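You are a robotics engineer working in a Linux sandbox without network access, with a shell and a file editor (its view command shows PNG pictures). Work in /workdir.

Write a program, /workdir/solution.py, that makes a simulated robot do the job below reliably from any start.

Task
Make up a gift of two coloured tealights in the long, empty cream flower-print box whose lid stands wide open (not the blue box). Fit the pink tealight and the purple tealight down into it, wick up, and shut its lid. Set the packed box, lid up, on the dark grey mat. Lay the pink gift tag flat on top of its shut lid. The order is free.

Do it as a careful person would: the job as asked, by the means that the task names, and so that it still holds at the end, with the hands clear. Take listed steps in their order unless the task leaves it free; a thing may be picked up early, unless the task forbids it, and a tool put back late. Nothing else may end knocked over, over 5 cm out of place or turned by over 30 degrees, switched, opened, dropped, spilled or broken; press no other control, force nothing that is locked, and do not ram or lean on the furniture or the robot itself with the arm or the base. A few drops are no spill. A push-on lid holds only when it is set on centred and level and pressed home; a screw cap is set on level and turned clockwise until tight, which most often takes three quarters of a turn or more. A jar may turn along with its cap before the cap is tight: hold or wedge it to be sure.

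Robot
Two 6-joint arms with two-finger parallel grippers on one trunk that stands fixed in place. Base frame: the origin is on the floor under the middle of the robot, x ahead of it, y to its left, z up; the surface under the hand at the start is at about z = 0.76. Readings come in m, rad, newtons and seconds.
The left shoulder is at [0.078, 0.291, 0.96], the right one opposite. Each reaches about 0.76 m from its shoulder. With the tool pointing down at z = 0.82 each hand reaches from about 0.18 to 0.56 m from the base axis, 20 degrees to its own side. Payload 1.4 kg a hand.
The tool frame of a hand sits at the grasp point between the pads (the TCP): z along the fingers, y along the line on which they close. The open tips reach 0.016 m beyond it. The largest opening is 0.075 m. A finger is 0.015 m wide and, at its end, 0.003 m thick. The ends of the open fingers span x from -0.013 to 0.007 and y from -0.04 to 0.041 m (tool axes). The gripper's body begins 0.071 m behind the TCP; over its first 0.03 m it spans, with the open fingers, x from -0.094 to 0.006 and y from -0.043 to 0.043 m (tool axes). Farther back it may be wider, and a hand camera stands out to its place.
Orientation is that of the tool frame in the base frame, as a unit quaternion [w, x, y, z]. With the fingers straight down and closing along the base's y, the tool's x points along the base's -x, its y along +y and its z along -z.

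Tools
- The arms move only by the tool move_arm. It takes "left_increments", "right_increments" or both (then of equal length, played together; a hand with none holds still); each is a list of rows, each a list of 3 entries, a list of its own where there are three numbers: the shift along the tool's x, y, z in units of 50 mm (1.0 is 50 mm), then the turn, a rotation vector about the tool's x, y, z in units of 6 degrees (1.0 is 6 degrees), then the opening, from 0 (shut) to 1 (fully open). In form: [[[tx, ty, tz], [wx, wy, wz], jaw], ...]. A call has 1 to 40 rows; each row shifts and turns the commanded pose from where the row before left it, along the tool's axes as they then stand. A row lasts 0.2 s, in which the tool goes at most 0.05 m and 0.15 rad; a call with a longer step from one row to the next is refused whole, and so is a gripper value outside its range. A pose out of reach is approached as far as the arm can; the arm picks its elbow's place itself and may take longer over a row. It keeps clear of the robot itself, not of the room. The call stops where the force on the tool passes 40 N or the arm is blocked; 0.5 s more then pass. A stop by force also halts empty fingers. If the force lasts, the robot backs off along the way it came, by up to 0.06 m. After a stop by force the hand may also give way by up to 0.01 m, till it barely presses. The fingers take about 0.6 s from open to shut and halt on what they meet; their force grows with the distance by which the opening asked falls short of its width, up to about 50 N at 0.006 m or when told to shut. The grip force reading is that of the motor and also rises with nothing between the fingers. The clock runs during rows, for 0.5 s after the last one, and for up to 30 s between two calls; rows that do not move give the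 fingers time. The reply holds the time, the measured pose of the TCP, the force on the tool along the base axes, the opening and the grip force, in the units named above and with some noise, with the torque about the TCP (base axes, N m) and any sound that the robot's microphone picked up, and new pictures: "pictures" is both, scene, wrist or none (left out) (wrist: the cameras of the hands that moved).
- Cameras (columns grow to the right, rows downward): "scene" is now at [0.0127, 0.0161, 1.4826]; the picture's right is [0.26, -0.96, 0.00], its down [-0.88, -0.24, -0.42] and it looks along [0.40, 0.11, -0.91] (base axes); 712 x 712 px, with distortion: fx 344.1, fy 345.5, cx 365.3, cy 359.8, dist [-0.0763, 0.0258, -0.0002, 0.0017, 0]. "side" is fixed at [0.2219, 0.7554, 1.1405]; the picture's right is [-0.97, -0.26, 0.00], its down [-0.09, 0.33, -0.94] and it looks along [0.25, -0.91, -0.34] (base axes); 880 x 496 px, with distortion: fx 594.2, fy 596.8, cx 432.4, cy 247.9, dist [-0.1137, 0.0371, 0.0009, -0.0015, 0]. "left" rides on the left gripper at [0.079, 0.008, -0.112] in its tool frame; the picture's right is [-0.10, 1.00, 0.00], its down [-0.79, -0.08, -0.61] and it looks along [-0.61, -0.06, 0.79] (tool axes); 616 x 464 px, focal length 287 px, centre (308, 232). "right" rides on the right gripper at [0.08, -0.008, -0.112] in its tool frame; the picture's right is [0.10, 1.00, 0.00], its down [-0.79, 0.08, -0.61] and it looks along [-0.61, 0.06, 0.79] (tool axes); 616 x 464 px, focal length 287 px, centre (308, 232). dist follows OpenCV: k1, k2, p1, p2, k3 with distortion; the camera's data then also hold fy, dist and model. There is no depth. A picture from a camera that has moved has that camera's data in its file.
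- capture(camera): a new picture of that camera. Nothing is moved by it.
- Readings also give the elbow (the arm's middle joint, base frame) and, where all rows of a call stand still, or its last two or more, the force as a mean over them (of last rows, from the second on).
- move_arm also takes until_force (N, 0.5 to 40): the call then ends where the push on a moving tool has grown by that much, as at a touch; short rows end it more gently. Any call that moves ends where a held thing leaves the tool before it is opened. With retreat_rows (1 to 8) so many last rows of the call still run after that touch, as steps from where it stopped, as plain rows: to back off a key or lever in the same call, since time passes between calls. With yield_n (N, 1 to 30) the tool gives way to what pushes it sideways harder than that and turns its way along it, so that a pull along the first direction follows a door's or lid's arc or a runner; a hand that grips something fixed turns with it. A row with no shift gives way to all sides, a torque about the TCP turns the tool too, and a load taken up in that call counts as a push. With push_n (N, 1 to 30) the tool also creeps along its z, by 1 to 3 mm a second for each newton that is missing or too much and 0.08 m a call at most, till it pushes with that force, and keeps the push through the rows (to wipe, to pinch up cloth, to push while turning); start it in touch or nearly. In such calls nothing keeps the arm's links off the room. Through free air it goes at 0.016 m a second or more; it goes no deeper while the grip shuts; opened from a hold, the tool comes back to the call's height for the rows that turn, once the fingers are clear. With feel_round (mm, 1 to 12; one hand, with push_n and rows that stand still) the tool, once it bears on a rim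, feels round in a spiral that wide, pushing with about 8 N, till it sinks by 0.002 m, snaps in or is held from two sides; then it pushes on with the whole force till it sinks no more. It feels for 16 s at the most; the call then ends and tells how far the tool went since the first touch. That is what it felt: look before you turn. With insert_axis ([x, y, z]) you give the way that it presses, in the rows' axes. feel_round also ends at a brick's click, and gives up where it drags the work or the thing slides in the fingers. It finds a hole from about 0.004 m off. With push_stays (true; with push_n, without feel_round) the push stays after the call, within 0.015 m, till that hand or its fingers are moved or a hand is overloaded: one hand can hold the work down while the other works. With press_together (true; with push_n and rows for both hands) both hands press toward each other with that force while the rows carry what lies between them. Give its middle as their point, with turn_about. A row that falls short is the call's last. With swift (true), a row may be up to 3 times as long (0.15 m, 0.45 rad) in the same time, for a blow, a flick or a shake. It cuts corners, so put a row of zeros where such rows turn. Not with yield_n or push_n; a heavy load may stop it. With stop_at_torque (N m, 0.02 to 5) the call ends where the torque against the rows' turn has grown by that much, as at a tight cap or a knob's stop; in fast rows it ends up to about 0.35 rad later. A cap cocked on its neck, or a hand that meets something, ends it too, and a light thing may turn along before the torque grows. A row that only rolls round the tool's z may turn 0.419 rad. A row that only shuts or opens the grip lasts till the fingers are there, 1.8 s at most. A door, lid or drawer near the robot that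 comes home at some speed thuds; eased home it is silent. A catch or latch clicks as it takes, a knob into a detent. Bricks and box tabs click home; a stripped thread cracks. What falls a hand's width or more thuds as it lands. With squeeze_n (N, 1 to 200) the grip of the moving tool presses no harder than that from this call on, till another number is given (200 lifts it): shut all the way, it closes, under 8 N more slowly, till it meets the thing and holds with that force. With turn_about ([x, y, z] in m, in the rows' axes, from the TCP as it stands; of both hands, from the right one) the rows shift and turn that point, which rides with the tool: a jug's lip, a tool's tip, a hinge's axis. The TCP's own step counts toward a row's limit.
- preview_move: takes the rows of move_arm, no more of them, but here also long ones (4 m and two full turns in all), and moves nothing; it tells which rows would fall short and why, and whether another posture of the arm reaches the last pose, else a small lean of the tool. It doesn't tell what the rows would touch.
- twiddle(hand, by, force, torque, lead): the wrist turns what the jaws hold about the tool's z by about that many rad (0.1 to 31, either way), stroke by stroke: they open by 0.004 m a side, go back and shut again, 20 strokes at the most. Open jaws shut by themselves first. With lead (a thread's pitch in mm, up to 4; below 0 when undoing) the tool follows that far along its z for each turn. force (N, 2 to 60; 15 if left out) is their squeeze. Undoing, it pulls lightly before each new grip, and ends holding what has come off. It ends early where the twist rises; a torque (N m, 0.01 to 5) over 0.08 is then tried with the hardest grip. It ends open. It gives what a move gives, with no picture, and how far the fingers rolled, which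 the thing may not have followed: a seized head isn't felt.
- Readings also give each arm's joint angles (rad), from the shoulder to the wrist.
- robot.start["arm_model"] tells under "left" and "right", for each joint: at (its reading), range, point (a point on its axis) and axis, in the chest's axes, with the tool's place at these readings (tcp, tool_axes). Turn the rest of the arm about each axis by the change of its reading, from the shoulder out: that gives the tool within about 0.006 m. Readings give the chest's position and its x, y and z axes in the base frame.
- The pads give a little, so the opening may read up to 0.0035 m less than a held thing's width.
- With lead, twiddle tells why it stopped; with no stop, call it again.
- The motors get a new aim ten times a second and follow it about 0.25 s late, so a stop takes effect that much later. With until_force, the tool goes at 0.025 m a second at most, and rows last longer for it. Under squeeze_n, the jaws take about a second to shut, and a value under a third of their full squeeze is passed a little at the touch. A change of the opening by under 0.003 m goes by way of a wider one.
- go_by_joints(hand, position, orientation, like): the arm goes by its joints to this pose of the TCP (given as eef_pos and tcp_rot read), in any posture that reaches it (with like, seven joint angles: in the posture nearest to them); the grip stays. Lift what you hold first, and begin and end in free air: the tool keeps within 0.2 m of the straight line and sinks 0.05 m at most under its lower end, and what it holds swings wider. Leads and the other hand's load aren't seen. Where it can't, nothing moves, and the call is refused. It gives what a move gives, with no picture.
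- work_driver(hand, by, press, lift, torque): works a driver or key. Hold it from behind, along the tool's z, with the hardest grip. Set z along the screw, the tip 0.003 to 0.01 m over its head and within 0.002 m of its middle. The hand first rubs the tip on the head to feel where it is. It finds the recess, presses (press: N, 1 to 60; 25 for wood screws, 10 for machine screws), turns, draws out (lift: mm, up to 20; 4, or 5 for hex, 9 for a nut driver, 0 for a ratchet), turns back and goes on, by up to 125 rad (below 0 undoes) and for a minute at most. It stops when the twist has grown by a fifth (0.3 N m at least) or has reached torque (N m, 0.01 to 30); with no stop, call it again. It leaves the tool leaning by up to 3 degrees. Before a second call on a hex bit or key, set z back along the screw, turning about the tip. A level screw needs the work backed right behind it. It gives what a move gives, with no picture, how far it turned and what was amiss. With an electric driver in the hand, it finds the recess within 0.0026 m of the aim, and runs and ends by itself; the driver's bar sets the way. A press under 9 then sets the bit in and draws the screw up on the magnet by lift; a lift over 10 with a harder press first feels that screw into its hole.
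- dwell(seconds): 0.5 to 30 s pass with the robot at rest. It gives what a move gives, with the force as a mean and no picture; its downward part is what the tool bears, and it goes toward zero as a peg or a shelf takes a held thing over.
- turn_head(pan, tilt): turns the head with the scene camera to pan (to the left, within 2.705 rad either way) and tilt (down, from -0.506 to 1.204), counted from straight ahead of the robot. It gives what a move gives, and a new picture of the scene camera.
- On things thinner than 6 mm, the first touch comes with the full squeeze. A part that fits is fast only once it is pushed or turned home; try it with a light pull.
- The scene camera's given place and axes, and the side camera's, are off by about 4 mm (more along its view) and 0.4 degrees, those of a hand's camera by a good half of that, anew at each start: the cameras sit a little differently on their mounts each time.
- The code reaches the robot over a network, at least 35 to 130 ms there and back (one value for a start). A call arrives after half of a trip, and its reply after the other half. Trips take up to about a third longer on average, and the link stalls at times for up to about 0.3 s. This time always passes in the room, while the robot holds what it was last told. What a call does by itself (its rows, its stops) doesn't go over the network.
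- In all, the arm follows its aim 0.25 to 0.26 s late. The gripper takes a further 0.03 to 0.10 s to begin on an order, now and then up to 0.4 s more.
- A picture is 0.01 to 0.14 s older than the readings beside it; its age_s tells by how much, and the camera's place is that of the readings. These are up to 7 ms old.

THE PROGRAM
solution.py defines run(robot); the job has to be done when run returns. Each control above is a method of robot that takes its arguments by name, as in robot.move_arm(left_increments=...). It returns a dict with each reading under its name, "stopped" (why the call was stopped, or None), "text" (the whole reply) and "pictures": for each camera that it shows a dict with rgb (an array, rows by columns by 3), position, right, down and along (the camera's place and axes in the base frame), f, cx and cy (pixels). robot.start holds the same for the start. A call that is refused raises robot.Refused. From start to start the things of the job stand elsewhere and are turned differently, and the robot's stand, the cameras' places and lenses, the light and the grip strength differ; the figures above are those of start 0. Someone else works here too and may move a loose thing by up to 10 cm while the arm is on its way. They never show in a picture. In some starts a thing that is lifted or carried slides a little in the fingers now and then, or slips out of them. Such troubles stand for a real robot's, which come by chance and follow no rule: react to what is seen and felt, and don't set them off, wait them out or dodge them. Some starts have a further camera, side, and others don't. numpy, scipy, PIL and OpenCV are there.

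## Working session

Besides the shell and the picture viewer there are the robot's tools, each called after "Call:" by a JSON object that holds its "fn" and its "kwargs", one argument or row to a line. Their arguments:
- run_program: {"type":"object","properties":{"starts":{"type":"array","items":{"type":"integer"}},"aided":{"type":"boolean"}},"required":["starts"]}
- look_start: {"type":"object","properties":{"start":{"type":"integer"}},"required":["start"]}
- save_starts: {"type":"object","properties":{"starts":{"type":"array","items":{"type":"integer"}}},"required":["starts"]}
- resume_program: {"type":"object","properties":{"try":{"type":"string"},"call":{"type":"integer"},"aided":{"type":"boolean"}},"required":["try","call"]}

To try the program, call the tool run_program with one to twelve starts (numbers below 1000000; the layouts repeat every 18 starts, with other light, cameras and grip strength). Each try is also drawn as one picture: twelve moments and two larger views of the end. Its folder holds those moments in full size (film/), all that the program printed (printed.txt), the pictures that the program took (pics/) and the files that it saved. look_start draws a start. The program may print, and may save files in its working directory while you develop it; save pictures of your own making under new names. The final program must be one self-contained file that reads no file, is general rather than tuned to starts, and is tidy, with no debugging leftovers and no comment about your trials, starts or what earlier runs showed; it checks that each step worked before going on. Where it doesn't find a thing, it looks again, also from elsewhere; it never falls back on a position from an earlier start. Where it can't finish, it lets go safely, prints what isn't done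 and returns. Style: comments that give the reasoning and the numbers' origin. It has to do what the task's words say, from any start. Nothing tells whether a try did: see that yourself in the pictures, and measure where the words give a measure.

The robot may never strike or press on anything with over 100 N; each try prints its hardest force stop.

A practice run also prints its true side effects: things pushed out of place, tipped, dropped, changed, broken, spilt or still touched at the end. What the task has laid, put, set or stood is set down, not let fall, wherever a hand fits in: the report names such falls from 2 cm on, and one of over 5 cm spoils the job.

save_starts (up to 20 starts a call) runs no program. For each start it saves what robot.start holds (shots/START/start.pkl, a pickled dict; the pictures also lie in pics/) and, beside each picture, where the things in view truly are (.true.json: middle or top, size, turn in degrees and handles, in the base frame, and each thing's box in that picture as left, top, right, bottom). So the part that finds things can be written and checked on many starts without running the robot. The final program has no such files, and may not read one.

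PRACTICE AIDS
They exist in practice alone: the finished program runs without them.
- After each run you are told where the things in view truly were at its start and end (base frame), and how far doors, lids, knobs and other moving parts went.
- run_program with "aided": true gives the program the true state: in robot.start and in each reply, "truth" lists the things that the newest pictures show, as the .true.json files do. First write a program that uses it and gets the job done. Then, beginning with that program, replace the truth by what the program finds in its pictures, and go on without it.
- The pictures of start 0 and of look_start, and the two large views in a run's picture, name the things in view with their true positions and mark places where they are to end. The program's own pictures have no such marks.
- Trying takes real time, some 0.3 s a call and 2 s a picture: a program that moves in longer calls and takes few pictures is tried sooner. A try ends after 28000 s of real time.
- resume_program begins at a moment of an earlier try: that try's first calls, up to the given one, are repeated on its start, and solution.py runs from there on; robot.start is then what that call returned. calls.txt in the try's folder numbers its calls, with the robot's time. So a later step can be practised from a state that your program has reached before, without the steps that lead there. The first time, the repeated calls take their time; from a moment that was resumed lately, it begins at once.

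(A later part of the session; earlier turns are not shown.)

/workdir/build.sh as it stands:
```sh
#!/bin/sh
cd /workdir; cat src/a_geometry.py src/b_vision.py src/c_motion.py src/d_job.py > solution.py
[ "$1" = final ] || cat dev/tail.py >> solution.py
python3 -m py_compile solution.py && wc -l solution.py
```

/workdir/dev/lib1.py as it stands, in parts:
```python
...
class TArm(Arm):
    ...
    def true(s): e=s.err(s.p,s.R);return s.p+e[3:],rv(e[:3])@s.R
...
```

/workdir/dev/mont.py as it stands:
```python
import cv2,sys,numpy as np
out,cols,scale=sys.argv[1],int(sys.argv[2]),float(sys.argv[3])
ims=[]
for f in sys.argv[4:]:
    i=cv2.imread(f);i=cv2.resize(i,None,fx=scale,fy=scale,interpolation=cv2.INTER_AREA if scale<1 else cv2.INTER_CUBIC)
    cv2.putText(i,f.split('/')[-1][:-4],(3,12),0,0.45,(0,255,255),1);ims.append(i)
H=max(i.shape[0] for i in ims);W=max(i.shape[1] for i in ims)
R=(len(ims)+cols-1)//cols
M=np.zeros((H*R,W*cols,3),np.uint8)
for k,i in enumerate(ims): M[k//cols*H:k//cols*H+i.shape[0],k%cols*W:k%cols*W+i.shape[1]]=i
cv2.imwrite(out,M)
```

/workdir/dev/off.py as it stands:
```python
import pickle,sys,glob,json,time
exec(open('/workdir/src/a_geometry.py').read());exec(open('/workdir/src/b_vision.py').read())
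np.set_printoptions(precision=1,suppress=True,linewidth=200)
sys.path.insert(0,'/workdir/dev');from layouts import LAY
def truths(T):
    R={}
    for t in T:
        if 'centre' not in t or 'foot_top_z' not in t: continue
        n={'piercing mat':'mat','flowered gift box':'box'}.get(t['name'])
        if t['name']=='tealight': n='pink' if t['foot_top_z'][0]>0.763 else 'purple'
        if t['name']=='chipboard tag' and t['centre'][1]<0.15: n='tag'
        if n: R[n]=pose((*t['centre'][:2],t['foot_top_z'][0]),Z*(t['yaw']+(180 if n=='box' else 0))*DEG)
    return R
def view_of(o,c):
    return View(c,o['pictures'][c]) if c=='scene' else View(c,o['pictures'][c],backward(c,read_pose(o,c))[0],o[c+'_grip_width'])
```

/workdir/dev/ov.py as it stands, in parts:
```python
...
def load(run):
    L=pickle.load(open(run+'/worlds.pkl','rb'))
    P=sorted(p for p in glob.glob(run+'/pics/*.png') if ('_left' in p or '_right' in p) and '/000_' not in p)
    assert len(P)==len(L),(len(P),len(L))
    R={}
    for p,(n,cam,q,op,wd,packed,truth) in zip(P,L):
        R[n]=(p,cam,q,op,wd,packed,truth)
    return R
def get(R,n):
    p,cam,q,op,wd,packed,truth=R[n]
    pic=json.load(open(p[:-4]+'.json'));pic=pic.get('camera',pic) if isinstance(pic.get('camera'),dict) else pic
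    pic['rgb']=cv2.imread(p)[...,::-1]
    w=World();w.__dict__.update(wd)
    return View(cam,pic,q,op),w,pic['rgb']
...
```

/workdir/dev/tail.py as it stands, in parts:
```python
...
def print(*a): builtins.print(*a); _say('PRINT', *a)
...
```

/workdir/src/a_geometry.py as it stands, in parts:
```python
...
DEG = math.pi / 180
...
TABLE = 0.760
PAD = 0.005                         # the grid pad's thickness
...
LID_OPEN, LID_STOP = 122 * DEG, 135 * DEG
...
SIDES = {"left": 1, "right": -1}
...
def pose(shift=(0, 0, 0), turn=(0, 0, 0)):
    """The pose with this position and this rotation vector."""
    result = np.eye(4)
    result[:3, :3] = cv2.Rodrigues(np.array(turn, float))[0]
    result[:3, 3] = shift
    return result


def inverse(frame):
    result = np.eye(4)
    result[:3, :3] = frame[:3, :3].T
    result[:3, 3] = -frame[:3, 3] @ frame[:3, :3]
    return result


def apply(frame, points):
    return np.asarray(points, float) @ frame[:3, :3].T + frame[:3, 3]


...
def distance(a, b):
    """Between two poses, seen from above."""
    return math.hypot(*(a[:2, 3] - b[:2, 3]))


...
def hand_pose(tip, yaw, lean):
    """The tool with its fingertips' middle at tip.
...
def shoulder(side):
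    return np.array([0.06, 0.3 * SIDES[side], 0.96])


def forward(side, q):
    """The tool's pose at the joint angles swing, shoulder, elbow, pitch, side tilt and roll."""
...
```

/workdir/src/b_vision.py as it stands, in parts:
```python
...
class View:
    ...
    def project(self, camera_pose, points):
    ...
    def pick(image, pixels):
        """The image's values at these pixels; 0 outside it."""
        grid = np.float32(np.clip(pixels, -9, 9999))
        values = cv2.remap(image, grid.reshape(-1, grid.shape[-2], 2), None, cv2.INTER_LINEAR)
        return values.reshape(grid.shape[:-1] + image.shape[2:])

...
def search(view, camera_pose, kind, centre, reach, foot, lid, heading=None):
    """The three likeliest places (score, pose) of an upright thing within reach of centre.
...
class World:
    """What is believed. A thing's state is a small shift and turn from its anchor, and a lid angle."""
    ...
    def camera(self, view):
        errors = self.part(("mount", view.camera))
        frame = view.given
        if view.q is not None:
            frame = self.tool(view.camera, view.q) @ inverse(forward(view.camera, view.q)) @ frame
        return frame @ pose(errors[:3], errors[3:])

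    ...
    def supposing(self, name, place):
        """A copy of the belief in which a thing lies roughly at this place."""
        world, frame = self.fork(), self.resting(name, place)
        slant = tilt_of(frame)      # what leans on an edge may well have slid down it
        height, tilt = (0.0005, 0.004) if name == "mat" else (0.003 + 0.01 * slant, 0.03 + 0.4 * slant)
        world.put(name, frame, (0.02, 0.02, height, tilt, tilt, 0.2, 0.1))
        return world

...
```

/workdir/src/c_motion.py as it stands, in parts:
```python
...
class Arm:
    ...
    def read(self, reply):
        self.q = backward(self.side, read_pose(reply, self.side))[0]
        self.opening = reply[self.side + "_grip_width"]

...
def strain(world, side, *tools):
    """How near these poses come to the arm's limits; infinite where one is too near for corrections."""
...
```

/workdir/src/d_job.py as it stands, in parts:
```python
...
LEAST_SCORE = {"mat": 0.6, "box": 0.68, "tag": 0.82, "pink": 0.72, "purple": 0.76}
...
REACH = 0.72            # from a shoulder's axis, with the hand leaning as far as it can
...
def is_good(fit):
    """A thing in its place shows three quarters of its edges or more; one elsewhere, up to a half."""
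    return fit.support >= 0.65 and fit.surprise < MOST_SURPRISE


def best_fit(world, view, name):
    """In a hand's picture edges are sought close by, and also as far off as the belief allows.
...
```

Call:
{"fn": "run_program", "kwargs": {
  "starts": [36,227,35,8,9,10,15,16],
  "aided": true
}}

```text
start 36: the program ran to its end; ended at 51 s after 21 calls; force stops 0; side effects: none; picture: runs/037_start36/film.png
truly, at the start (base frame, m): tealight middle [0.5, -0.063, 0.772], turned -110.0 degrees; flowered gift box top [0.485, 0.055, 0.766], turned 99.0 degrees; tealight middle [0.516, 0.274, 0.767], turned -159.0 degrees; flowered gift box lid middle [0.455, 0.05, 0.805], turned to 120.2 degrees (shut 0.0, open 135.0); flowered gift box middle [0.485, 0.055, 0.774], turned 99.0 degrees; piercing mat top [0.312, 0.18, 0.769], turned 148.0 degrees; chipboard tag middle [0.333, -0.18, 0.761], turned 6.0 degrees; piercing mat middle [0.312, 0.18, 0.764], turned 152.0 degrees; ribbon middle [0.55, 0.137, 0.771], its own corners [[0.52, 0.152, 0.776], [0.52, 0.152, 0.767], [0.531, 0.107, 0.767], [0.53, 0.107, 0.776]], 13% lying open; peach ribbon spool middle [0.552, 0.137, 0.771], turned -90.0 degrees; chipboard tag middle [0.465, 0.4, 0.761], turned -82.0 degrees; peach paper sheet middle [0.495, -0.4, 0.76], its own corners [[0.417, -0.298, 0.761], [0.425, -0.508, 0.76], [0.573, -0.502, 0.76], [0.565, -0.293, 0.76]], 100% lying open; paper piercer middle [0.582, 0.034, 0.77], turned -64.0 degrees; grid pad middle [0.57, 0.002, 0.762], turned -90.0 degrees; chipboard tag middle [0.54, 0.41, 0.761], turned -96.0 degrees; bead pot lid middle [0.66, 0.257, 0.784], turned -90.0 degrees
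truly, at the end (base frame, m): tealight middle [0.5, -0.063, 0.772], turned -110.0 degrees; flowered gift box top [0.485, 0.055, 0.766], turned 99.0 degrees; tealight middle [0.516, 0.274, 0.767], turned -159.0 degrees; flowered gift box lid middle [0.455, 0.05, 0.805], turned to 120.2 degrees (shut 0.0, open 135.0); flowered gift box middle [0.485, 0.055, 0.774], turned 99.0 degrees; piercing mat top [0.312, 0.18, 0.769], turned 148.0 degrees; chipboard tag middle [0.333, -0.18, 0.761], turned 6.0 degrees; powdered tag middle [0.455, -0.625, 0.761], turned -85.0 degrees; chipboard tag middle [0.465, 0.4, 0.761], turned -82.0 degrees; score board middle [0.5, 0.604, 0.767], turned -90.0 degrees; peach paper sheet middle [0.495, -0.4, 0.76], its own corners [[0.417, -0.298, 0.761], [0.425, -0.508, 0.76], [0.573, -0.502, 0.76], [0.565, -0.293, 0.76]], 100% lying open; piercing mat middle [0.312, 0.18, 0.764], turned 152.0 degrees
truly, parts that move: flowered gift box lid turns from 0 (shut) to 135 (open) degrees: 120.2 at the start, 120.2 to 120.2 on the way, 120.2 at the end

start 227: the program ran to its end; ended at 51 s after 21 calls; force stops 0; side effects: none; picture: runs/037_start227/film.png
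truly, at the start (base frame, m): tealight middle [0.515, -0.069, 0.772], turned 41.0 degrees; flowered gift box top [0.485, 0.055, 0.766], turned 99.0 degrees; tealight middle [0.415, 0.28, 0.767], turned 1.0 degrees; flowered gift box lid middle [0.455, 0.05, 0.805], turned to 120.2 degrees (shut 0.0, open 135.0); flowered gift box middle [0.485, 0.055, 0.774], turned 99.0 degrees; piercing mat top [0.279, 0.166, 0.769], turned -136.0 degrees; chipboard tag middle [0.281, 0.011, 0.761], turned -32.0 degrees; piercing mat middle [0.279, 0.166, 0.764], turned -132.0 degrees; peach paper sheet middle [0.495, -0.4, 0.76], its own corners [[0.417, -0.298, 0.761], [0.425, -0.508, 0.76], [0.573, -0.502, 0.76], [0.565, -0.293, 0.76]], 100% lying open; powdered tag middle [0.455, -0.625, 0.761], turned -85.0 degrees; ribbon middle [0.55, 0.137, 0.771], its own corners [[0.52, 0.152, 0.776], [0.52, 0.152, 0.767], [0.531, 0.107, 0.767], [0.53, 0.107, 0.776]], 13% lying open; peach ribbon spool middle [0.552, 0.137, 0.771], turned -90.0 degrees; chipboard tag middle [0.465, 0.4, 0.761], turned -82.0 degrees; rubber stamp middle [0.63, -0.44, 0.773], turned -80.0 degrees; glue stick middle [0.64, -0.53, 0.808], turned -90.0 degrees; ink pad lid middle [0.64, -0.34, 0.773], turned -90.0 degrees
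truly, at the end (base frame, m): tealight middle [0.515, -0.069, 0.772], turned 41.0 degrees; flowered gift box top [0.485, 0.055, 0.766], turned 99.0 degrees; tealight middle [0.415, 0.28, 0.767], turned 1.0 degrees; flowered gift box lid middle [0.455, 0.05, 0.805], turned to 120.2 degrees (shut 0.0, open 135.0); flowered gift box middle [0.485, 0.055, 0.774], turned 99.0 degrees; piercing mat top [0.279, 0.166, 0.769], turned -136.0 degrees; chipboard tag middle [0.281, 0.011, 0.761], turned -32.0 degrees; powdered tag middle [0.455, -0.625, 0.761], turned -85.0 degrees; chipboard tag middle [0.465, 0.4, 0.761], turned -82.0 degrees; score board middle [0.5, 0.604, 0.767], turned -90.0 degrees; peach paper sheet middle [0.495, -0.4, 0.76], its own corners [[0.417, -0.298, 0.761], [0.425, -0.508, 0.76], [0.573, -0.502, 0.76], [0.565, -0.293, 0.76]], 100% lying open
truly, parts that move: flowered gift box lid turns from 0 (shut) to 135 (open) degrees: 120.2 at the start, 120.2 to 120.2 on the way, 120.2 at the end

start 35: the program ran to its end; ended at 53 s after 21 calls; force stops 0; side effects: none; picture: runs/037_start35/film.png
truly, at the start (base frame, m): tealight middle [0.497, -0.159, 0.772], turned -180.0 degrees; flowered gift box top [0.535, -0.045, 0.766], turned 99.0 degrees; tealight middle [0.582, 0.187, 0.767], turned -4.0 degrees; flowered gift box lid middle [0.505, -0.05, 0.805], turned to 120.2 degrees (shut 0.0, open 135.0); flowered gift box middle [0.535, -0.045, 0.774], turned 99.0 degrees; piercing mat top [0.327, -0.085, 0.769], turned -18.0 degrees; chipboard tag middle [0.356, -0.209, 0.761], turned 38.0 degrees; piercing mat middle [0.327, -0.085, 0.764], turned -14.0 degrees; bone folder middle [0.579, -0.207,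 0.768], turned -148.0 degrees; ball stylus middle [0.609, -0.232, 0.77], turned -164.0 degrees; grid pad middle [0.62, -0.098, 0.762], turned -90.0 degrees; paper piercer middle [0.632, -0.066, 0.77], turned -64.0 degrees; ribbon middle [0.6, 0.037, 0.771], its own corners [[0.57, 0.052, 0.776], [0.57, 0.052, 0.767], [0.581, 0.007, 0.767], [0.58, 0.007, 0.776]], 13% lying open; peach ribbon spool middle [0.602, 0.037, 0.771], turned -90.0 degrees; tape runner middle [0.685, -0.278, 0.773], turned 6.0 degrees; finished gift middle [0.696, -0.142, 0.782], turned -132.0 degrees
truly, at the end (base frame, m): tealight middle [0.497, -0.159, 0.772], turned -180.0 degrees; flowered gift box top [0.535, -0.045, 0.766], turned 99.0 degrees; tealight middle [0.582, 0.187, 0.767], turned -4.0 degrees; flowered gift box lid middle [0.505, -0.05, 0.805], turned to 120.2 degrees (shut 0.0, open 135.0); flowered gift box middle [0.535, -0.045, 0.774], turned 99.0 degrees; piercing mat top [0.327, -0.085, 0.769], turned -18.0 degrees; chipboard tag middle [0.356, -0.209, 0.761], turned 38.0 degrees; score board middle [0.55, 0.504, 0.767], turned -90.0 degrees; powdered tag middle [0.505, -0.725, 0.761], turned -85.0 degrees
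truly, parts that move: flowered gift box lid turns from 0 (shut) to 135 (open) degrees: 120.2 at the start, 120.2 to 120.2 on the way, 120.2 at the end

start 8: the program ran to its end; ended at 53 s after 21 calls; force stops 0; side effects: none; picture: runs/037_start8/film.png
truly, at the start (base frame, m): tealight middle [0.449, 0.194, 0.772], turned -36.0 degrees; flowered gift box top [0.375, 0.311, 0.766], turned 144.0 degrees; tealight middle [0.249, 0.53, 0.767], turned 150.0 degrees; flowered gift box lid middle [0.357, 0.287, 0.805], turned to 120.2 degrees (shut 0.0, open 135.0); flowered gift box middle [0.375, 0.311, 0.774], turned 144.0 degrees; piercing mat top [0.201, 0.124, 0.769], turned 57.0 degrees; chipboard tag middle [0.302, -0.046, 0.761], turned -17.0 degrees; piercing mat middle [0.201, 0.124, 0.764], turned 61.0 degrees; ribbon middle [0.363, 0.415, 0.771], its own corners [[0.331, 0.404, 0.776], [0.331, 0.404, 0.767], [0.37, 0.38, 0.767], [0.37, 0.38, 0.776]], 13% lying open; peach ribbon spool middle [0.364, 0.417, 0.771], turned -45.0 degrees; bead pot lid middle [0.355, 0.578, 0.784], turned -45.0 degrees; bead pot middle [0.357, 0.58, 0.773], turned -45.0 degrees; chipboard tag middle [0.117, 0.541, 0.761], turned -37.0 degrees; paper piercer middle [0.458, 0.365, 0.77], turned -19.0 degrees; chipboard tag middle [0.163, 0.601, 0.761], turned -51.0 degrees; grid pad middle [0.472, 0.334, 0.762], turned -45.0 degrees
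truly, at the end (base frame, m): tealight middle [0.449, 0.194, 0.772], turned -36.0 degrees; flowered gift box top [0.375, 0.311, 0.766], turned 144.0 degrees; tealight middle [0.249, 0.53, 0.767], turned 150.0 degrees; flowered gift box lid middle [0.357, 0.287, 0.805], turned to 120.2 degrees (shut 0.0, open 135.0); flowered gift box middle [0.375, 0.311, 0.774], turned 144.0 degrees; piercing mat top [0.201, 0.124, 0.769], turned 57.0 degrees; chipboard tag middle [0.302, -0.046, 0.761], turned -17.0 degrees; chipboard tag middle [0.117, 0.541, 0.761], turned -37.0 degrees; chipboard tag middle [0.163, 0.601, 0.761], turned -51.0 degrees; bead pot lid middle [0.355, 0.578, 0.784], turned -45.0 degrees; chipboard tag middle [0.148, 0.757, 0.761], turned -49.0 degrees; score board middle [-0.003, 0.71, 0.767], turned -45.0 degrees; bead pot middle [0.357, 0.58, 0.773], turned -45.0 degrees; peach ribbon spool middle [0.364, 0.417, 0.771], turned -45.0 degrees; ribbon middle [0.363, 0.415, 0.771], its own corners [[0.331, 0.404, 0.776], [0.331, 0.404, 0.767], [0.37, 0.38, 0.767], [0.37, 0.38, 0.776]], 13% lying open; punch lever middle [0.388, 0.791, 0.834], turned to -0.0 degrees (shut 0.0, open 20.0)
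truly, parts that move: flowered gift box lid turns from 0 (shut) to 135 (open) degrees: 120.2 at the start, 120.2 to 120.2 on the way, 120.2 at the end; punch lever turns from 0 (shut) to 20 (open) degrees: -0 at the start, -0 to -0 on the way, -0 at the end

start 9: the program ran to its end; ended at 52 s after 21 calls; force stops 0; side effects: none; picture: runs/037_start9/film.png
truly, at the start (base frame, m): tealight middle [0.551, -0.133, 0.772], turned -30.0 degrees; flowered gift box top [0.558, -0.012, 0.766], turned 90.0 degrees; tealight middle [0.496, 0.157, 0.767], turned 58.0 degrees; flowered gift box lid middle [0.528, -0.012, 0.805], turned to 120.9 degrees (shut 0.0, open 135.0); flowered gift box middle [0.558, -0.012, 0.774], turned 90.0 degrees; piercing mat top [0.383, -0.039, 0.769], turned -90.0 degrees; chipboard tag middle [0.422, -0.205, 0.761], turned 17.0 degrees; piercing mat middle [0.383, -0.039, 0.764], turned -86.0 degrees; bone folder middle [0.629, -0.157, 0.768], turned -148.0 degrees; ball stylus middle [0.659, -0.182, 0.77], turned -164.0 degrees; ribbon middle [0.65, 0.087, 0.771], its own corners [[0.62, 0.102, 0.776], [0.62, 0.102, 0.767], [0.631, 0.057, 0.767], [0.63, 0.057, 0.776]], 13% lying open; peach ribbon spool middle [0.652, 0.087, 0.771], turned -90.0 degrees; chipboard tag middle [0.565, 0.35, 0.761], turned -82.0 degrees; peach paper sheet middle [0.595, -0.45, 0.76], its own corners [[0.517, -0.348, 0.761], [0.525, -0.558, 0.76], [0.673, -0.552, 0.76], [0.665, -0.343, 0.76]], 100% lying open; grid pad middle [0.67, -0.048, 0.762], turned -90.0 degrees; paper piercer middle [0.682, -0.016, 0.77], turned -64.0 degrees
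truly, at the end (base frame, m): tealight middle [0.551, -0.133, 0.772], turned -30.0 degrees; flowered gift box top [0.558, -0.012, 0.766], turned 90.0 degrees; tealight middle [0.496, 0.157, 0.767], turned 58.0 degrees; flowered gift box lid middle [0.528, -0.012, 0.805], turned to 120.9 degrees (shut 0.0, open 135.0); flowered gift box middle [0.558, -0.012, 0.774], turned 90.0 degrees; piercing mat top [0.383, -0.039, 0.769], turned -90.0 degrees; chipboard tag middle [0.422, -0.205, 0.761], turned 17.0 degrees
truly, parts that move: flowered gift box lid turns from 0 (shut) to 135 (open) degrees: 120.9 at the start, 120.9 to 120.9 on the way, 120.9 at the end

start 10: the program ran to its end; ended at 51 s after 21 calls; force stops 0; side effects: none; picture: runs/037_start10/film.png
truly, at the start (base frame, m): tealight middle [0.505, -0.08, 0.772], turned -81.0 degrees; flowered gift box top [0.535, 0.055, 0.766], turned 99.0 degrees; tealight middle [0.628, 0.331, 0.767], turned 129.0 degrees; flowered gift box lid middle [0.505, 0.05, 0.805], turned to 120.2 degrees (shut 0.0, open 135.0); flowered gift box middle [0.535, 0.055, 0.774], turned 99.0 degrees; piercing mat top [0.312, 0.04, 0.769], turned 88.0 degrees; chipboard tag middle [0.413, -0.183, 0.761], turned -10.0 degrees; piercing mat middle [0.312, 0.04, 0.764], turned 92.0 degrees; chipboard tag middle [0.515, 0.4, 0.761], turned -82.0 degrees; ribbon middle [0.6, 0.137, 0.771], its own corners [[0.57, 0.152, 0.776], [0.57, 0.152, 0.767], [0.581, 0.107, 0.767], [0.58, 0.107, 0.776]], 13% lying open; peach ribbon spool middle [0.602, 0.137, 0.771], turned -90.0 degrees; peach paper sheet middle [0.545, -0.4, 0.76], its own corners [[0.467, -0.298, 0.761], [0.475, -0.508, 0.76],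 [0.623, -0.502, 0.76], [0.615, -0.293, 0.76]], 100% lying open; chipboard tag middle [0.59, 0.41, 0.761], turned -96.0 degrees; paper piercer middle [0.632, 0.034, 0.77], turned -64.0 degrees; grid pad middle [0.62, 0.002, 0.762], turned -90.0 degrees; bead pot lid middle [0.71, 0.257, 0.784], turned -90.0 degrees
truly, at the end (base frame, m): tealight middle [0.505, -0.08, 0.772], turned -81.0 degrees; flowered gift box top [0.535, 0.055, 0.766], turned 99.0 degrees; tealight middle [0.628, 0.331, 0.767], turned 129.0 degrees; flowered gift box lid middle [0.505, 0.05, 0.805], turned to 120.2 degrees (shut 0.0, open 135.0); flowered gift box middle [0.535, 0.055, 0.774], turned 99.0 degrees; piercing mat top [0.312, 0.04, 0.769], turned 88.0 degrees; chipboard tag middle [0.413, -0.183, 0.761], turned -10.0 degrees; powdered tag middle [0.505, -0.625, 0.761], turned -85.0 degrees; chipboard tag middle [0.515, 0.4, 0.761], turned -82.0 degrees; score board middle [0.55, 0.604, 0.767], turned -90.0 degrees
truly, parts that move: flowered gift box lid turns from 0 (shut) to 135 (open) degrees: 120.2 at the start, 120.2 to 120.2 on the way, 120.2 at the end

start 15: the program ran to its end; ended at 53 s after 21 calls; force stops 0; side effects: none; picture: runs/037_start15/film.png
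truly, at the start (base frame, m): tealight middle [0.537, -0.075, 0.772], turned 9.0 degrees; flowered gift box top [0.509, 0.052, 0.766], turned 77.0 degrees; tealight middle [0.644, 0.338, 0.767], turned 102.0 degrees; flowered gift box lid middle [0.479, 0.058, 0.805], turned to 120.9 degrees (shut 0.0, open 135.0); flowered gift box middle [0.509, 0.052, 0.774], turned 77.0 degrees; piercing mat top [0.297, 0.127, 0.769], turned -79.0 degrees; chipboard tag middle [0.243, -0.029, 0.761], turned -109.0 degrees; piercing mat middle [0.297, 0.127, 0.764], turned -75.0 degrees; peach paper sheet middle [0.545, -0.4, 0.76], its own corners [[0.467, -0.298, 0.761], [0.475, -0.508, 0.76], [0.623, -0.502, 0.76], [0.615, -0.293, 0.76]], 100% lying open; chipboard tag middle [0.515, 0.4, 0.761], turned -82.0 degrees; powdered tag middle [0.505, -0.625, 0.761], turned -85.0 degrees; ribbon middle [0.6, 0.137, 0.771], its own corners [[0.57, 0.152, 0.776], [0.57, 0.152, 0.767], [0.581, 0.107, 0.767], [0.58, 0.107, 0.776]], 13% lying open; peach ribbon spool middle [0.602, 0.137, 0.771], turned -90.0 degrees; chipboard tag middle [0.59, 0.41, 0.761], turned -96.0 degrees; paper piercer middle [0.632, 0.034, 0.77], turned -64.0 degrees; grid pad middle [0.62, 0.002, 0.762], turned -90.0 degrees
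truly, at the end (base frame, m): tealight middle [0.537, -0.075, 0.772], turned 9.0 degrees; flowered gift box top [0.509, 0.052, 0.766], turned 77.0 degrees; tealight middle [0.644, 0.338, 0.767], turned 102.0 degrees; flowered gift box lid middle [0.479, 0.058, 0.805], turned to 120.9 degrees (shut 0.0, open 135.0); flowered gift box middle [0.509, 0.052, 0.774], turned 77.0 degrees; piercing mat top [0.297, 0.127, 0.769], turned -79.0 degrees; chipboard tag middle [0.243, -0.029, 0.761], turned -109.0 degrees; powdered tag middle [0.505, -0.625, 0.761], turned -85.0 degrees; chipboard tag middle [0.515, 0.4, 0.761], turned -82.0 degrees
truly, parts that move: flowered gift box lid turns from 0 (shut) to 135 (open) degrees: 120.9 at the start, 120.9 to 120.9 on the way, 120.9 at the end

start 16: the program ran to its end; ended at 51 s after 21 calls; force stops 0; side effects: none; picture: runs/037_start16/film.png
truly, at the start (base frame, m): tealight middle [0.483, -0.127, 0.772], turned -174.0 degrees; flowered gift box top [0.46, 0.0, 0.766], turned 98.0 degrees; tealight middle [0.41, 0.292, 0.767], turned -87.0 degrees; flowered gift box lid middle [0.43, -0.004, 0.805], turned to 120.9 degrees (shut 0.0, open 135.0); flowered gift box middle [0.46, 0.0, 0.774], turned 98.0 degrees; piercing mat top [0.245, 0.147, 0.769], turned 178.0 degrees; chipboard tag middle [0.238, -0.247, 0.761], turned -113.0 degrees; piercing mat middle [0.245, 0.147, 0.764], turned -178.0 degrees; peach paper sheet middle [0.495, -0.45, 0.76], its own corners [[0.417, -0.348, 0.761], [0.425, -0.558, 0.76], [0.573, -0.552, 0.76], [0.565, -0.342, 0.76]], 100% lying open; ribbon middle [0.55, 0.087, 0.771], its own corners [[0.52, 0.102, 0.776], [0.52, 0.102, 0.767], [0.531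, 0.057, 0.767], [0.53, 0.057, 0.776]], 13% lying open; powdered tag middle [0.455, -0.675, 0.761], turned -85.0 degrees; peach ribbon spool middle [0.552, 0.087, 0.771], turned -90.0 degrees; chipboard tag middle [0.465, 0.35, 0.761], turned -82.0 degrees; chipboard tag middle [0.54, 0.36, 0.761], turned -96.0 degrees; rubber stamp middle [0.63, -0.49, 0.773], turned -80.0 degrees; paper piercer middle [0.582, -0.016, 0.77], turned -64.0 degrees
truly, at the end (base frame, m): tealight middle [0.483, -0.127, 0.772], turned -174.0 degrees; flowered gift box top [0.46, 0.0, 0.766], turned 98.0 degrees; tealight middle [0.41, 0.292, 0.767], turned -87.0 degrees; flowered gift box lid middle [0.43, -0.004, 0.805], turned to 120.9 degrees (shut 0.0, open 135.0); flowered gift box middle [0.46, 0.0, 0.774], turned 98.0 degrees; piercing mat top [0.245, 0.147, 0.769], turned 178.0 degrees; chipboard tag middle [0.238, -0.247, 0.761], turned -113.0 degrees; powdered tag middle [0.455, -0.675, 0.761], turned -85.0 degrees; score board middle [0.5, 0.554, 0.767], turned -90.0 degrees; peach paper sheet middle [0.495, -0.45, 0.76], its own corners [[0.417, -0.348, 0.761], [0.425, -0.558, 0.76], [0.573, -0.552, 0.76], [0.565, -0.342, 0.76]], 100% lying open; chipboard tag middle [0.465, 0.35, 0.761], turned -82.0 degrees
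truly, parts that move: flowered gift box lid turns from 0 (shut) to 135 (open) degrees: 120.9 at the start, 120.9 to 120.9 on the way, 120.9 at the end
```

```bash
cd /workdir && ./build.sh && cat > dev/g4.py <<'EOF'
# global search in the hands' desk views
exec(open('/workdir/dev/ov.py').read().split("if __name__")[0])
exec(open('/workdir/src/c_motion.py').read());exec(open('/workdir/src/d_job.py').read())
def T_of(s):
    T={}
    for c in ('side','left','right','scene'):
        f=f'shots/{s%18}/pics/000_{c}.true.json'
        if os.path.exists(f): T.update(truths(json.load(open(f))['things']))
    return T
if __name__=='__main__':
  for r in sorted(glob.glob('runs/037*')):
    s=int(r.split('start')[1]);T=T_of(s);R=load(r);print(s,'burnt',''.join(l.split()[2][0] for l in open(r+'/out.txt') if l.startswith('view')))
    for n in sys.argv[1].split(','):
        out=[]
        for k in R:
            v,w,rgb=get(R,k);F=search(v,w.camera(v),n,(0.42,0),0.62,TABLE+PAD/2,LID_OPEN);o='.'
            for sc,pl in F:
                if sc>LEAST_SCORE[n]-0.1 and min(distance(pl,pose(shoulder(sd))) for sd in SIDES)<REACH:
                    f=best_fit(w.supposing(n,pl),v,n);d=distance(pl,T[n])
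                    o+=f"{'T' if d<0.07 else 'RIVAL'}{sc:.2f}{'+' if is_good(f) else '-'}"+(f"@{pl[0,3]:.2f},{pl[1,3]:.2f}" if d>=0.07 else '')
            out.append(o)
        print('  ',n,*out)
EOF
python3 dev/g4.py pink,purple,tag; python3 dev/mont.py v/m.png 3 0.7 $(ls runs/037_start36/pics/*_left.png runs/037_start36/pics/*_right.png | grep -v 000_)
```

```text
1676 solution.py
10 burnt FFFFFFFFFFF
   pink . . . . . .
   purple . . . . . .
   tag . .T1.00+ . .T1.00+ .T1.00+ .T1.00+
15 burnt FFFFFFFFFFF
   pink . . . . . .
   purple . . . . . .
   tag . . . . .T1.00+ .T1.00+
16 burnt FFFFFFFFFFF
   pink . . . .T0.78+RIVAL0.66+@0.67,-0.11 .T1.00+ .T1.00+
   purple .T1.00+ .T1.00+ . . .T0.67+ .
   tag . . . . . .
227 burnt FFFFFFFFFFF
   pink . . . . . .
   purple .T1.00+ .T0.89+ . . . .
   tag . .T1.00+ .T1.00+ . .T1.00+ .T0.89+
35 burnt TTTTTFFFFFF
   pink . . . .T0.72+ .T1.00+ .T0.99+
   purple .T1.00+ .T0.70+ .RIVAL1.00+@0.61,0.11 . . .
   tag . . . .T0.79+RIVAL0.77+@0.66,-0.11RIVAL0.73+@0.64,-0.15 .T1.00+ .T1.00+
36 burnt TTTTTFFFFFF
   pink . . . . . .
   purple . . . . . .
   tag . . . .T0.79+ .T1.00+ .T1.00+
8 burnt FFFFFFFFFFF
   pink .T0.99+ .T1.00+ .T1.00+ . . .
   purple .T0.97+ . . . . .
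   tag . .T1.00+ .T1.00+ . .T1.00+ .T1.00+
9 burnt FFFFFFFFFFF
   pink . . . .T0.75+ .T0.98+ .T1.00+
   purple .T1.00+ .T1.00+ .T1.00+ . . .
   tag . .T0.77+ . .T1.00+ .T1.00+ .T1.00+
```

View /workdir/v/m.png

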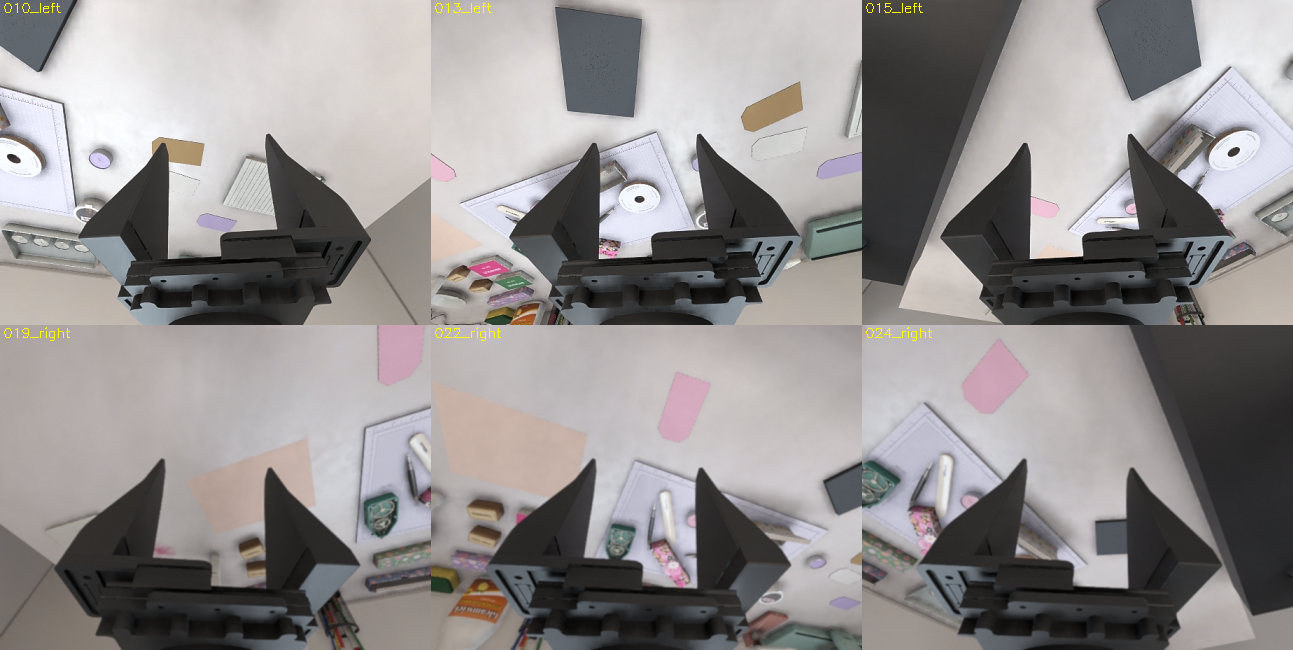

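```bash
cd /workdir && python3 - <<'EOF'
exec(open('/workdir/dev/off.py').read());exec(open('/workdir/src/c_motion.py').read())
import pickle
o=pickle.load(open('shots/0/start.pkl','rb'));w=World()
x,y=np.meshgrid(np.arange(0.2,0.72,0.02),np.arange(-0.6,0.61,0.02),indexing='ij');P=np.dstack([x,y,x*0+0.775])
reach=np.minimum(np.hypot(x-0.06,y-0.3),np.hypot(x-0.06,y+0.3))<0.66
def cover(poses,z):
    C=np.zeros(x.shape)
    for side,sign in SIDES.items():
        v=view_of(o,side);rel=inverse(forward(side,v.q))@v.given
        for swing,out,lean in poses:
            T=hand_pose(apply(pose(shoulder(side),Z*sign*swing*DEG),(out,0,z)),sign*swing*DEG,lean*DEG)
            if side=='left': print(swing,out,lean,round(strain(w,side,T),2),end=' | ')
            ok=np.ones(x.shape,bool)
            for d in ((0.03,0,0),(-0.03,0,0),(0,0.03,0),(0,-0.03,0)): ok&=v.pick(v.clear,v.project(T@rel,P+d))>0.99
            ray=P-(T@rel)[:3,3];ok&=-ray[...,2]/np.linalg.norm(ray,axis=2)>0.5
            C+=ok
    print((C[reach]>0).mean().round(2),(C[reach]>1).mean().round(2));return C
cover([(s,0.3,0) for s in (25,-15,-50)],-0.03)
cover([(s,o_,l) for s in (25,-15,-50) for o_,l in ((0.3,0),(0.42,25))],0.03)
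cover([(s,o_,l) for s in (25,-10,-40) for o_,l in ((0.3,5),(0.45,25))],0.03)
C=cover([(25,0.32,10),(-10,0.32,10),(-45,0.32,10),(-35,0.47,30),(-5,0.47,30),(25,0.47,30)],0.04)
for r,m in zip(C[::-2],reach[::-2]): print(''.join(str(int(c)) if k else ' ' for c,k in zip(r[::-1],m[::-1])))
EOF
```

```text
25 0.3 0 0.31 | -15 0.3 0 0.31 | -50 0.3 0 0.34 | 0.48 0.22
25 0.3 0 0.95 | 25 0.42 25 0.25 | -15 0.3 0 0.95 | -15 0.42 25 0.25 | -50 0.3 0 0.95 | -50 0.42 25 0.25 | 0.94 0.64
25 0.3 5 0.49 | 25 0.45 25 0.3 | -10 0.3 5 0.49 | -10 0.45 25 0.3 | -40 0.3 5 0.49 | -40 0.45 25 0.3 | 0.87 0.66
25 0.32 10 0.42 | -10 0.32 10 0.42 | -45 0.32 10 0.42 | -35 0.47 30 0.28 | -5 0.47 30 0.28 | 25 0.47 30 0.28 | 0.77 0.58
       22222222222236666             66664222222222222       
  344433222222222125567776444   444777765521222222222344443  
2333333221222222134565566544444444456655654312222221223333333
1333333322100001225566653433444443343566655221000012233333331
1133222211111022446666533211224221123456666443101111122223311
0002222222112334466666644431112111344466666644333112222222000
0000222222233333336666555444422244445556666333333322222220000
0111111222233333333345555554444444555555433333333322221111110
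1111111111122233222223334444444444444333222223322211111111111
1111111111000001111112122244444444422212111111000001111111111
1111100000000000000000000112344432110000000000000000000011111
0000000000000000000000000122222222210000000000000000000000000
0000000000000000000011111111222221111111100000000000000000000
```

```bash
cd /workdir && wc -l src/*.py && cat build.sh && cat src/a_geometry.py
```

```text
  191 src/a_geometry.py
  604 src/b_vision.py
  273 src/c_motion.py
  548 src/d_job.py
 1616 total
#!/bin/sh
cd /workdir; cat src/a_geometry.py src/b_vision.py src/c_motion.py src/d_job.py > solution.py
[ "$1" = final ] || cat dev/tail.py >> solution.py
python3 -m py_compile solution.py && wc -l solution.py
"""Make up the gift: box on the mat, two tealights in it, lid shut, tag on top.

The order is free, so the open box goes to the mat first. There the hands can stand nearly
upright for the fine work, and the packed box need not be carried.

The arms' readings are some degrees off. One Kalman filter therefore estimates the arms' errors
together with the places of the things, from the things' edges in every picture. Each step looks
first, acts, and is judged by a new picture; what has slipped or was moved is sought again.

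Lengths are in metres and angles in radians. A pose is a 4 x 4 matrix.
"""
import contextlib
import copy
import itertools
import math
from collections import namedtuple

import cv2
import numpy as np

DEG = math.pi / 180
X, Y, Z = np.eye(3)

# Heights and sizes of the things, measured on the desk.
TABLE = 0.760
PAD = 0.005                         # the grid pad's thickness
MAT = (0.125, 0.100, 0.009)
TAG = (0.090, 0.050, 0.001)
BOX = (0.162, 0.040, 0.019)
WALL = 0.001
LID_WIDTH, FLAP = 0.0395, 0.0085    # the tuck flap hangs square from the lid's free edge
HINGE = np.array([0, -0.0195, 0.020])   # box axes: x along it, y to its front, z up from its foot
LID_OPEN, LID_STOP = 122 * DEG, 135 * DEG
SHUT_BOX = (0.162, 0.040, 0.0205)
LIGHT_RADIUS, LIGHT_HEIGHT = 0.018, 0.015
WAX_RADIUS = 0.0175
LIGHTS = ("pink", "purple")
THINGS = ("mat", "box", "tag") + LIGHTS

# The arms, from robot.start["arm_model"], in the form that has a closed inverse.
SIDES = {"left": 1, "right": -1}
SHOULDER_OUT, UPPER_ARM, WRIST_LINK = 0.020, 0.264, 0.074
FOREARM, FOREARM_BEND = math.hypot(0.060, 0.245), math.atan2(0.060, 0.245)
WRIST_TO_TCP = np.array([0.044, 0, 0.1663])
JOINT_LOW = np.array([-2.5, -1.536, 0.035, -1.536, -1.535, -2.059])
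JOINT_HIGH = np.array([2.5, 2.059, 3.054, 1.536, 1.535, 2.059])
TIP = 0.016                         # the fingertips reach this far beyond the TCP
FULL_OPENING = 0.075
# Round one fingertip, in the tool's axes with y counted from the finger's inner face.
FINGER_CORNERS = ((0.0034, 0.0069, 0.002), (0.0054, 0.0027, TIP), (0.0054, 0, TIP), (-0.0054, 0, TIP),
                  (-0.0107, 0, 0.0105), (-0.0225, 0, -0.004))
CHEST_PLATE = (0.163, 0.42, 0.86)   # its front, half width and top, from the pictures; it hangs low over the desk
# The robot keeps its hand off a chest plate and off the shoulders' posts. These balls (x, y, z in
# the tool's frame, radius) for camera, body and fingers match preview_move to within 0.017 m.
CHEST_FRONT, CHEST_HEIGHT, CHEST_HALF_THICKNESS, POST_RADIUS = 0.138, 0.832, 0.011, 0.031
HAND_BALLS = np.array([(0.09, 0, -0.12, 0.036), (-0.046, 0.017, -0.078, 0.083), (-0.046, -0.017, -0.078, 0.083),
                       (-0.007, 0.033, -0.012, 0.046), (-0.007, -0.033, -0.012, 0.046)])


# ---------------------------------------------------------------------------------------------
# Geometry and kinematics
# ---------------------------------------------------------------------------------------------

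def pose(shift=(0, 0, 0), turn=(0, 0, 0)):
    """The pose with this position and this rotation vector."""
    result = np.eye(4)
    result[:3, :3] = cv2.Rodrigues(np.array(turn, float))[0]
    result[:3, 3] = shift
    return result


def inverse(frame):
    result = np.eye(4)
    result[:3, :3] = frame[:3, :3].T
    result[:3, 3] = -frame[:3, 3] @ frame[:3, :3]
    return result


def apply(frame, points):
    return np.asarray(points, float) @ frame[:3, :3].T + frame[:3, 3]


def shifted(frame, shift):
    """The same axes, moved by a shift in the base frame."""
    result = frame.copy()
    result[:3, 3] += shift
    return result


def turn_of(frame):
    return cv2.Rodrigues(np.ascontiguousarray(frame[:3, :3]))[0].ravel()


def yaw_of(frame):
    return math.atan2(frame[1, 0], frame[0, 0])


def tilt_of(frame):
    return math.acos(min(1.0, max(-1.0, frame[2, 2])))


def wrap(angle, period=2 * math.pi):
    return (angle + period / 2) % period - period / 2


def distance(a, b):
    """Between two poses, seen from above."""
    return math.hypot(*(a[:2, 3] - b[:2, 3]))


def between(start, end, step):
    """Poses on the straight way to end, at most step apart and turning by at most 3 steps each."""
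    shift, turn = end[:3, 3] - start[:3, 3], turn_of(inverse(start) @ end)
    count = math.ceil(max(np.linalg.norm(shift) / step, np.linalg.norm(turn) / (3 * step), 1))
    return [shifted(start @ pose(turn=turn * t), shift * t) for t in np.arange(1, count + 1) / count]


def hand_pose(tip, yaw, lean):
    """The tool with its fingertips' middle at tip.

    At yaw 0 the jaws close along y and the camera is on the side of -x. With a positive lean
    the fingers point away from the camera's side.
    """
    return pose(tip, Z * yaw) @ pose(turn=Y * (math.pi - lean)) @ pose(-Z * TIP)


def shoulder(side):
    return np.array([0.06, 0.3 * SIDES[side], 0.96])


def forward(side, q):
    """The tool's pose at the joint angles swing, shoulder, elbow, pitch, side tilt and roll."""
    slopes = np.array([q[1], q[1] + q[2] - FOREARM_BEND, q[1] + q[2] + q[3]])
    links = np.array([UPPER_ARM, FOREARM, WRIST_LINK])
    wrist = pose((SHOULDER_OUT + links @ np.sin(slopes), 0, links @ np.cos(slopes)), Y * slopes[2])
    hand = pose(turn=X * q[4]) @ pose(turn=Z * q[5]) @ pose(WRIST_TO_TCP)
    return pose(shoulder(side), Z * q[0]) @ wrist @ hand


def backward(side, tool):
    """The joint angles for a tool pose, and how much farther the arm could stretch."""
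    wrist = apply(tool, -WRIST_TO_TCP) - shoulder(side)
    swing = math.atan2(wrist[1], wrist[0])
    axes = pose(turn=-Z * swing) @ tool
    slope = math.atan2(axes[0, 2], axes[2, 2]) % (2 * math.pi)
    out = math.hypot(wrist[0], wrist[1]) - SHOULDER_OUT - WRIST_LINK * math.sin(slope)
    up = wrist[2] - WRIST_LINK * math.cos(slope)
    span = math.hypot(out, up)
    cosine = (span ** 2 - UPPER_ARM ** 2 - FOREARM ** 2) / (2 * UPPER_ARM * FOREARM)
    bend = math.acos(min(1.0, max(-1.0, cosine)))
    lift = math.atan2(out, up) - math.atan2(FOREARM * math.sin(bend),
                                            UPPER_ARM + FOREARM * math.cos(bend))
    elbow = bend + FOREARM_BEND
    q = np.array([swing, lift, elbow, slope - lift - elbow,
                  math.asin(min(1.0, max(-1.0, -axes[1, 2]))), math.atan2(axes[1, 0], axes[1, 1])])
    return q, UPPER_ARM + FOREARM - span


def body_gap(side, q):
    """How far the hand keeps from the robot's own chest and shoulder."""
    centres = apply(forward(side, q), HAND_BALLS[:, :3])
    plate = np.hypot(np.maximum(centres[:, 0] - CHEST_FRONT, 0),
                     np.maximum(np.abs(centres[:, 2] - CHEST_HEIGHT) - CHEST_HALF_THICKNESS, 0))
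    post = np.hypot(*(centres - shoulder(side))[:, :2].T) - POST_RADIUS
    return (np.minimum(plate, post) - HAND_BALLS[:, 3]).min()


def plate_gap(points):
    """How far these points keep from the chest plate, which the robot minds only for its own parts."""
    x, y, z = np.transpose(points)
    return np.linalg.norm(np.maximum(np.column_stack([x, np.abs(y), z]) - CHEST_PLATE, 0), axis=1).min()


def hand_points(opening):
    """Points on the fingers' edges and under the camera, in the tool's frame.

    A finger is a wedge: its back flares by 0.85 and its thickness by 0.3 of the depth from its tip.
    """
    fingers = [(x, sign * (opening / 2 + y), TIP - depth)
               for depth in np.arange(0, 0.07, 0.004) for sign in (1, -1)
               for x in (0.0054, -0.0054 - 0.85 * depth) for y in (0, 0.0027 + 0.3 * depth)]
    camera = [(x, y, z) for x, z in ((0.06, -0.095), (0.08, -0.11), (0.105, -0.13)) for y in (-0.03, 0, 0.03)]
    return np.array(fingers + camera)


def read_pose(reply, side):
    w, *axis = reply[side + "_tcp_rot"]
    size = np.linalg.norm(axis)
    return pose(reply[side + "_eef_pos"], np.array(axis) * 2 * math.atan2(size, w) / max(size, 1e-9))
```

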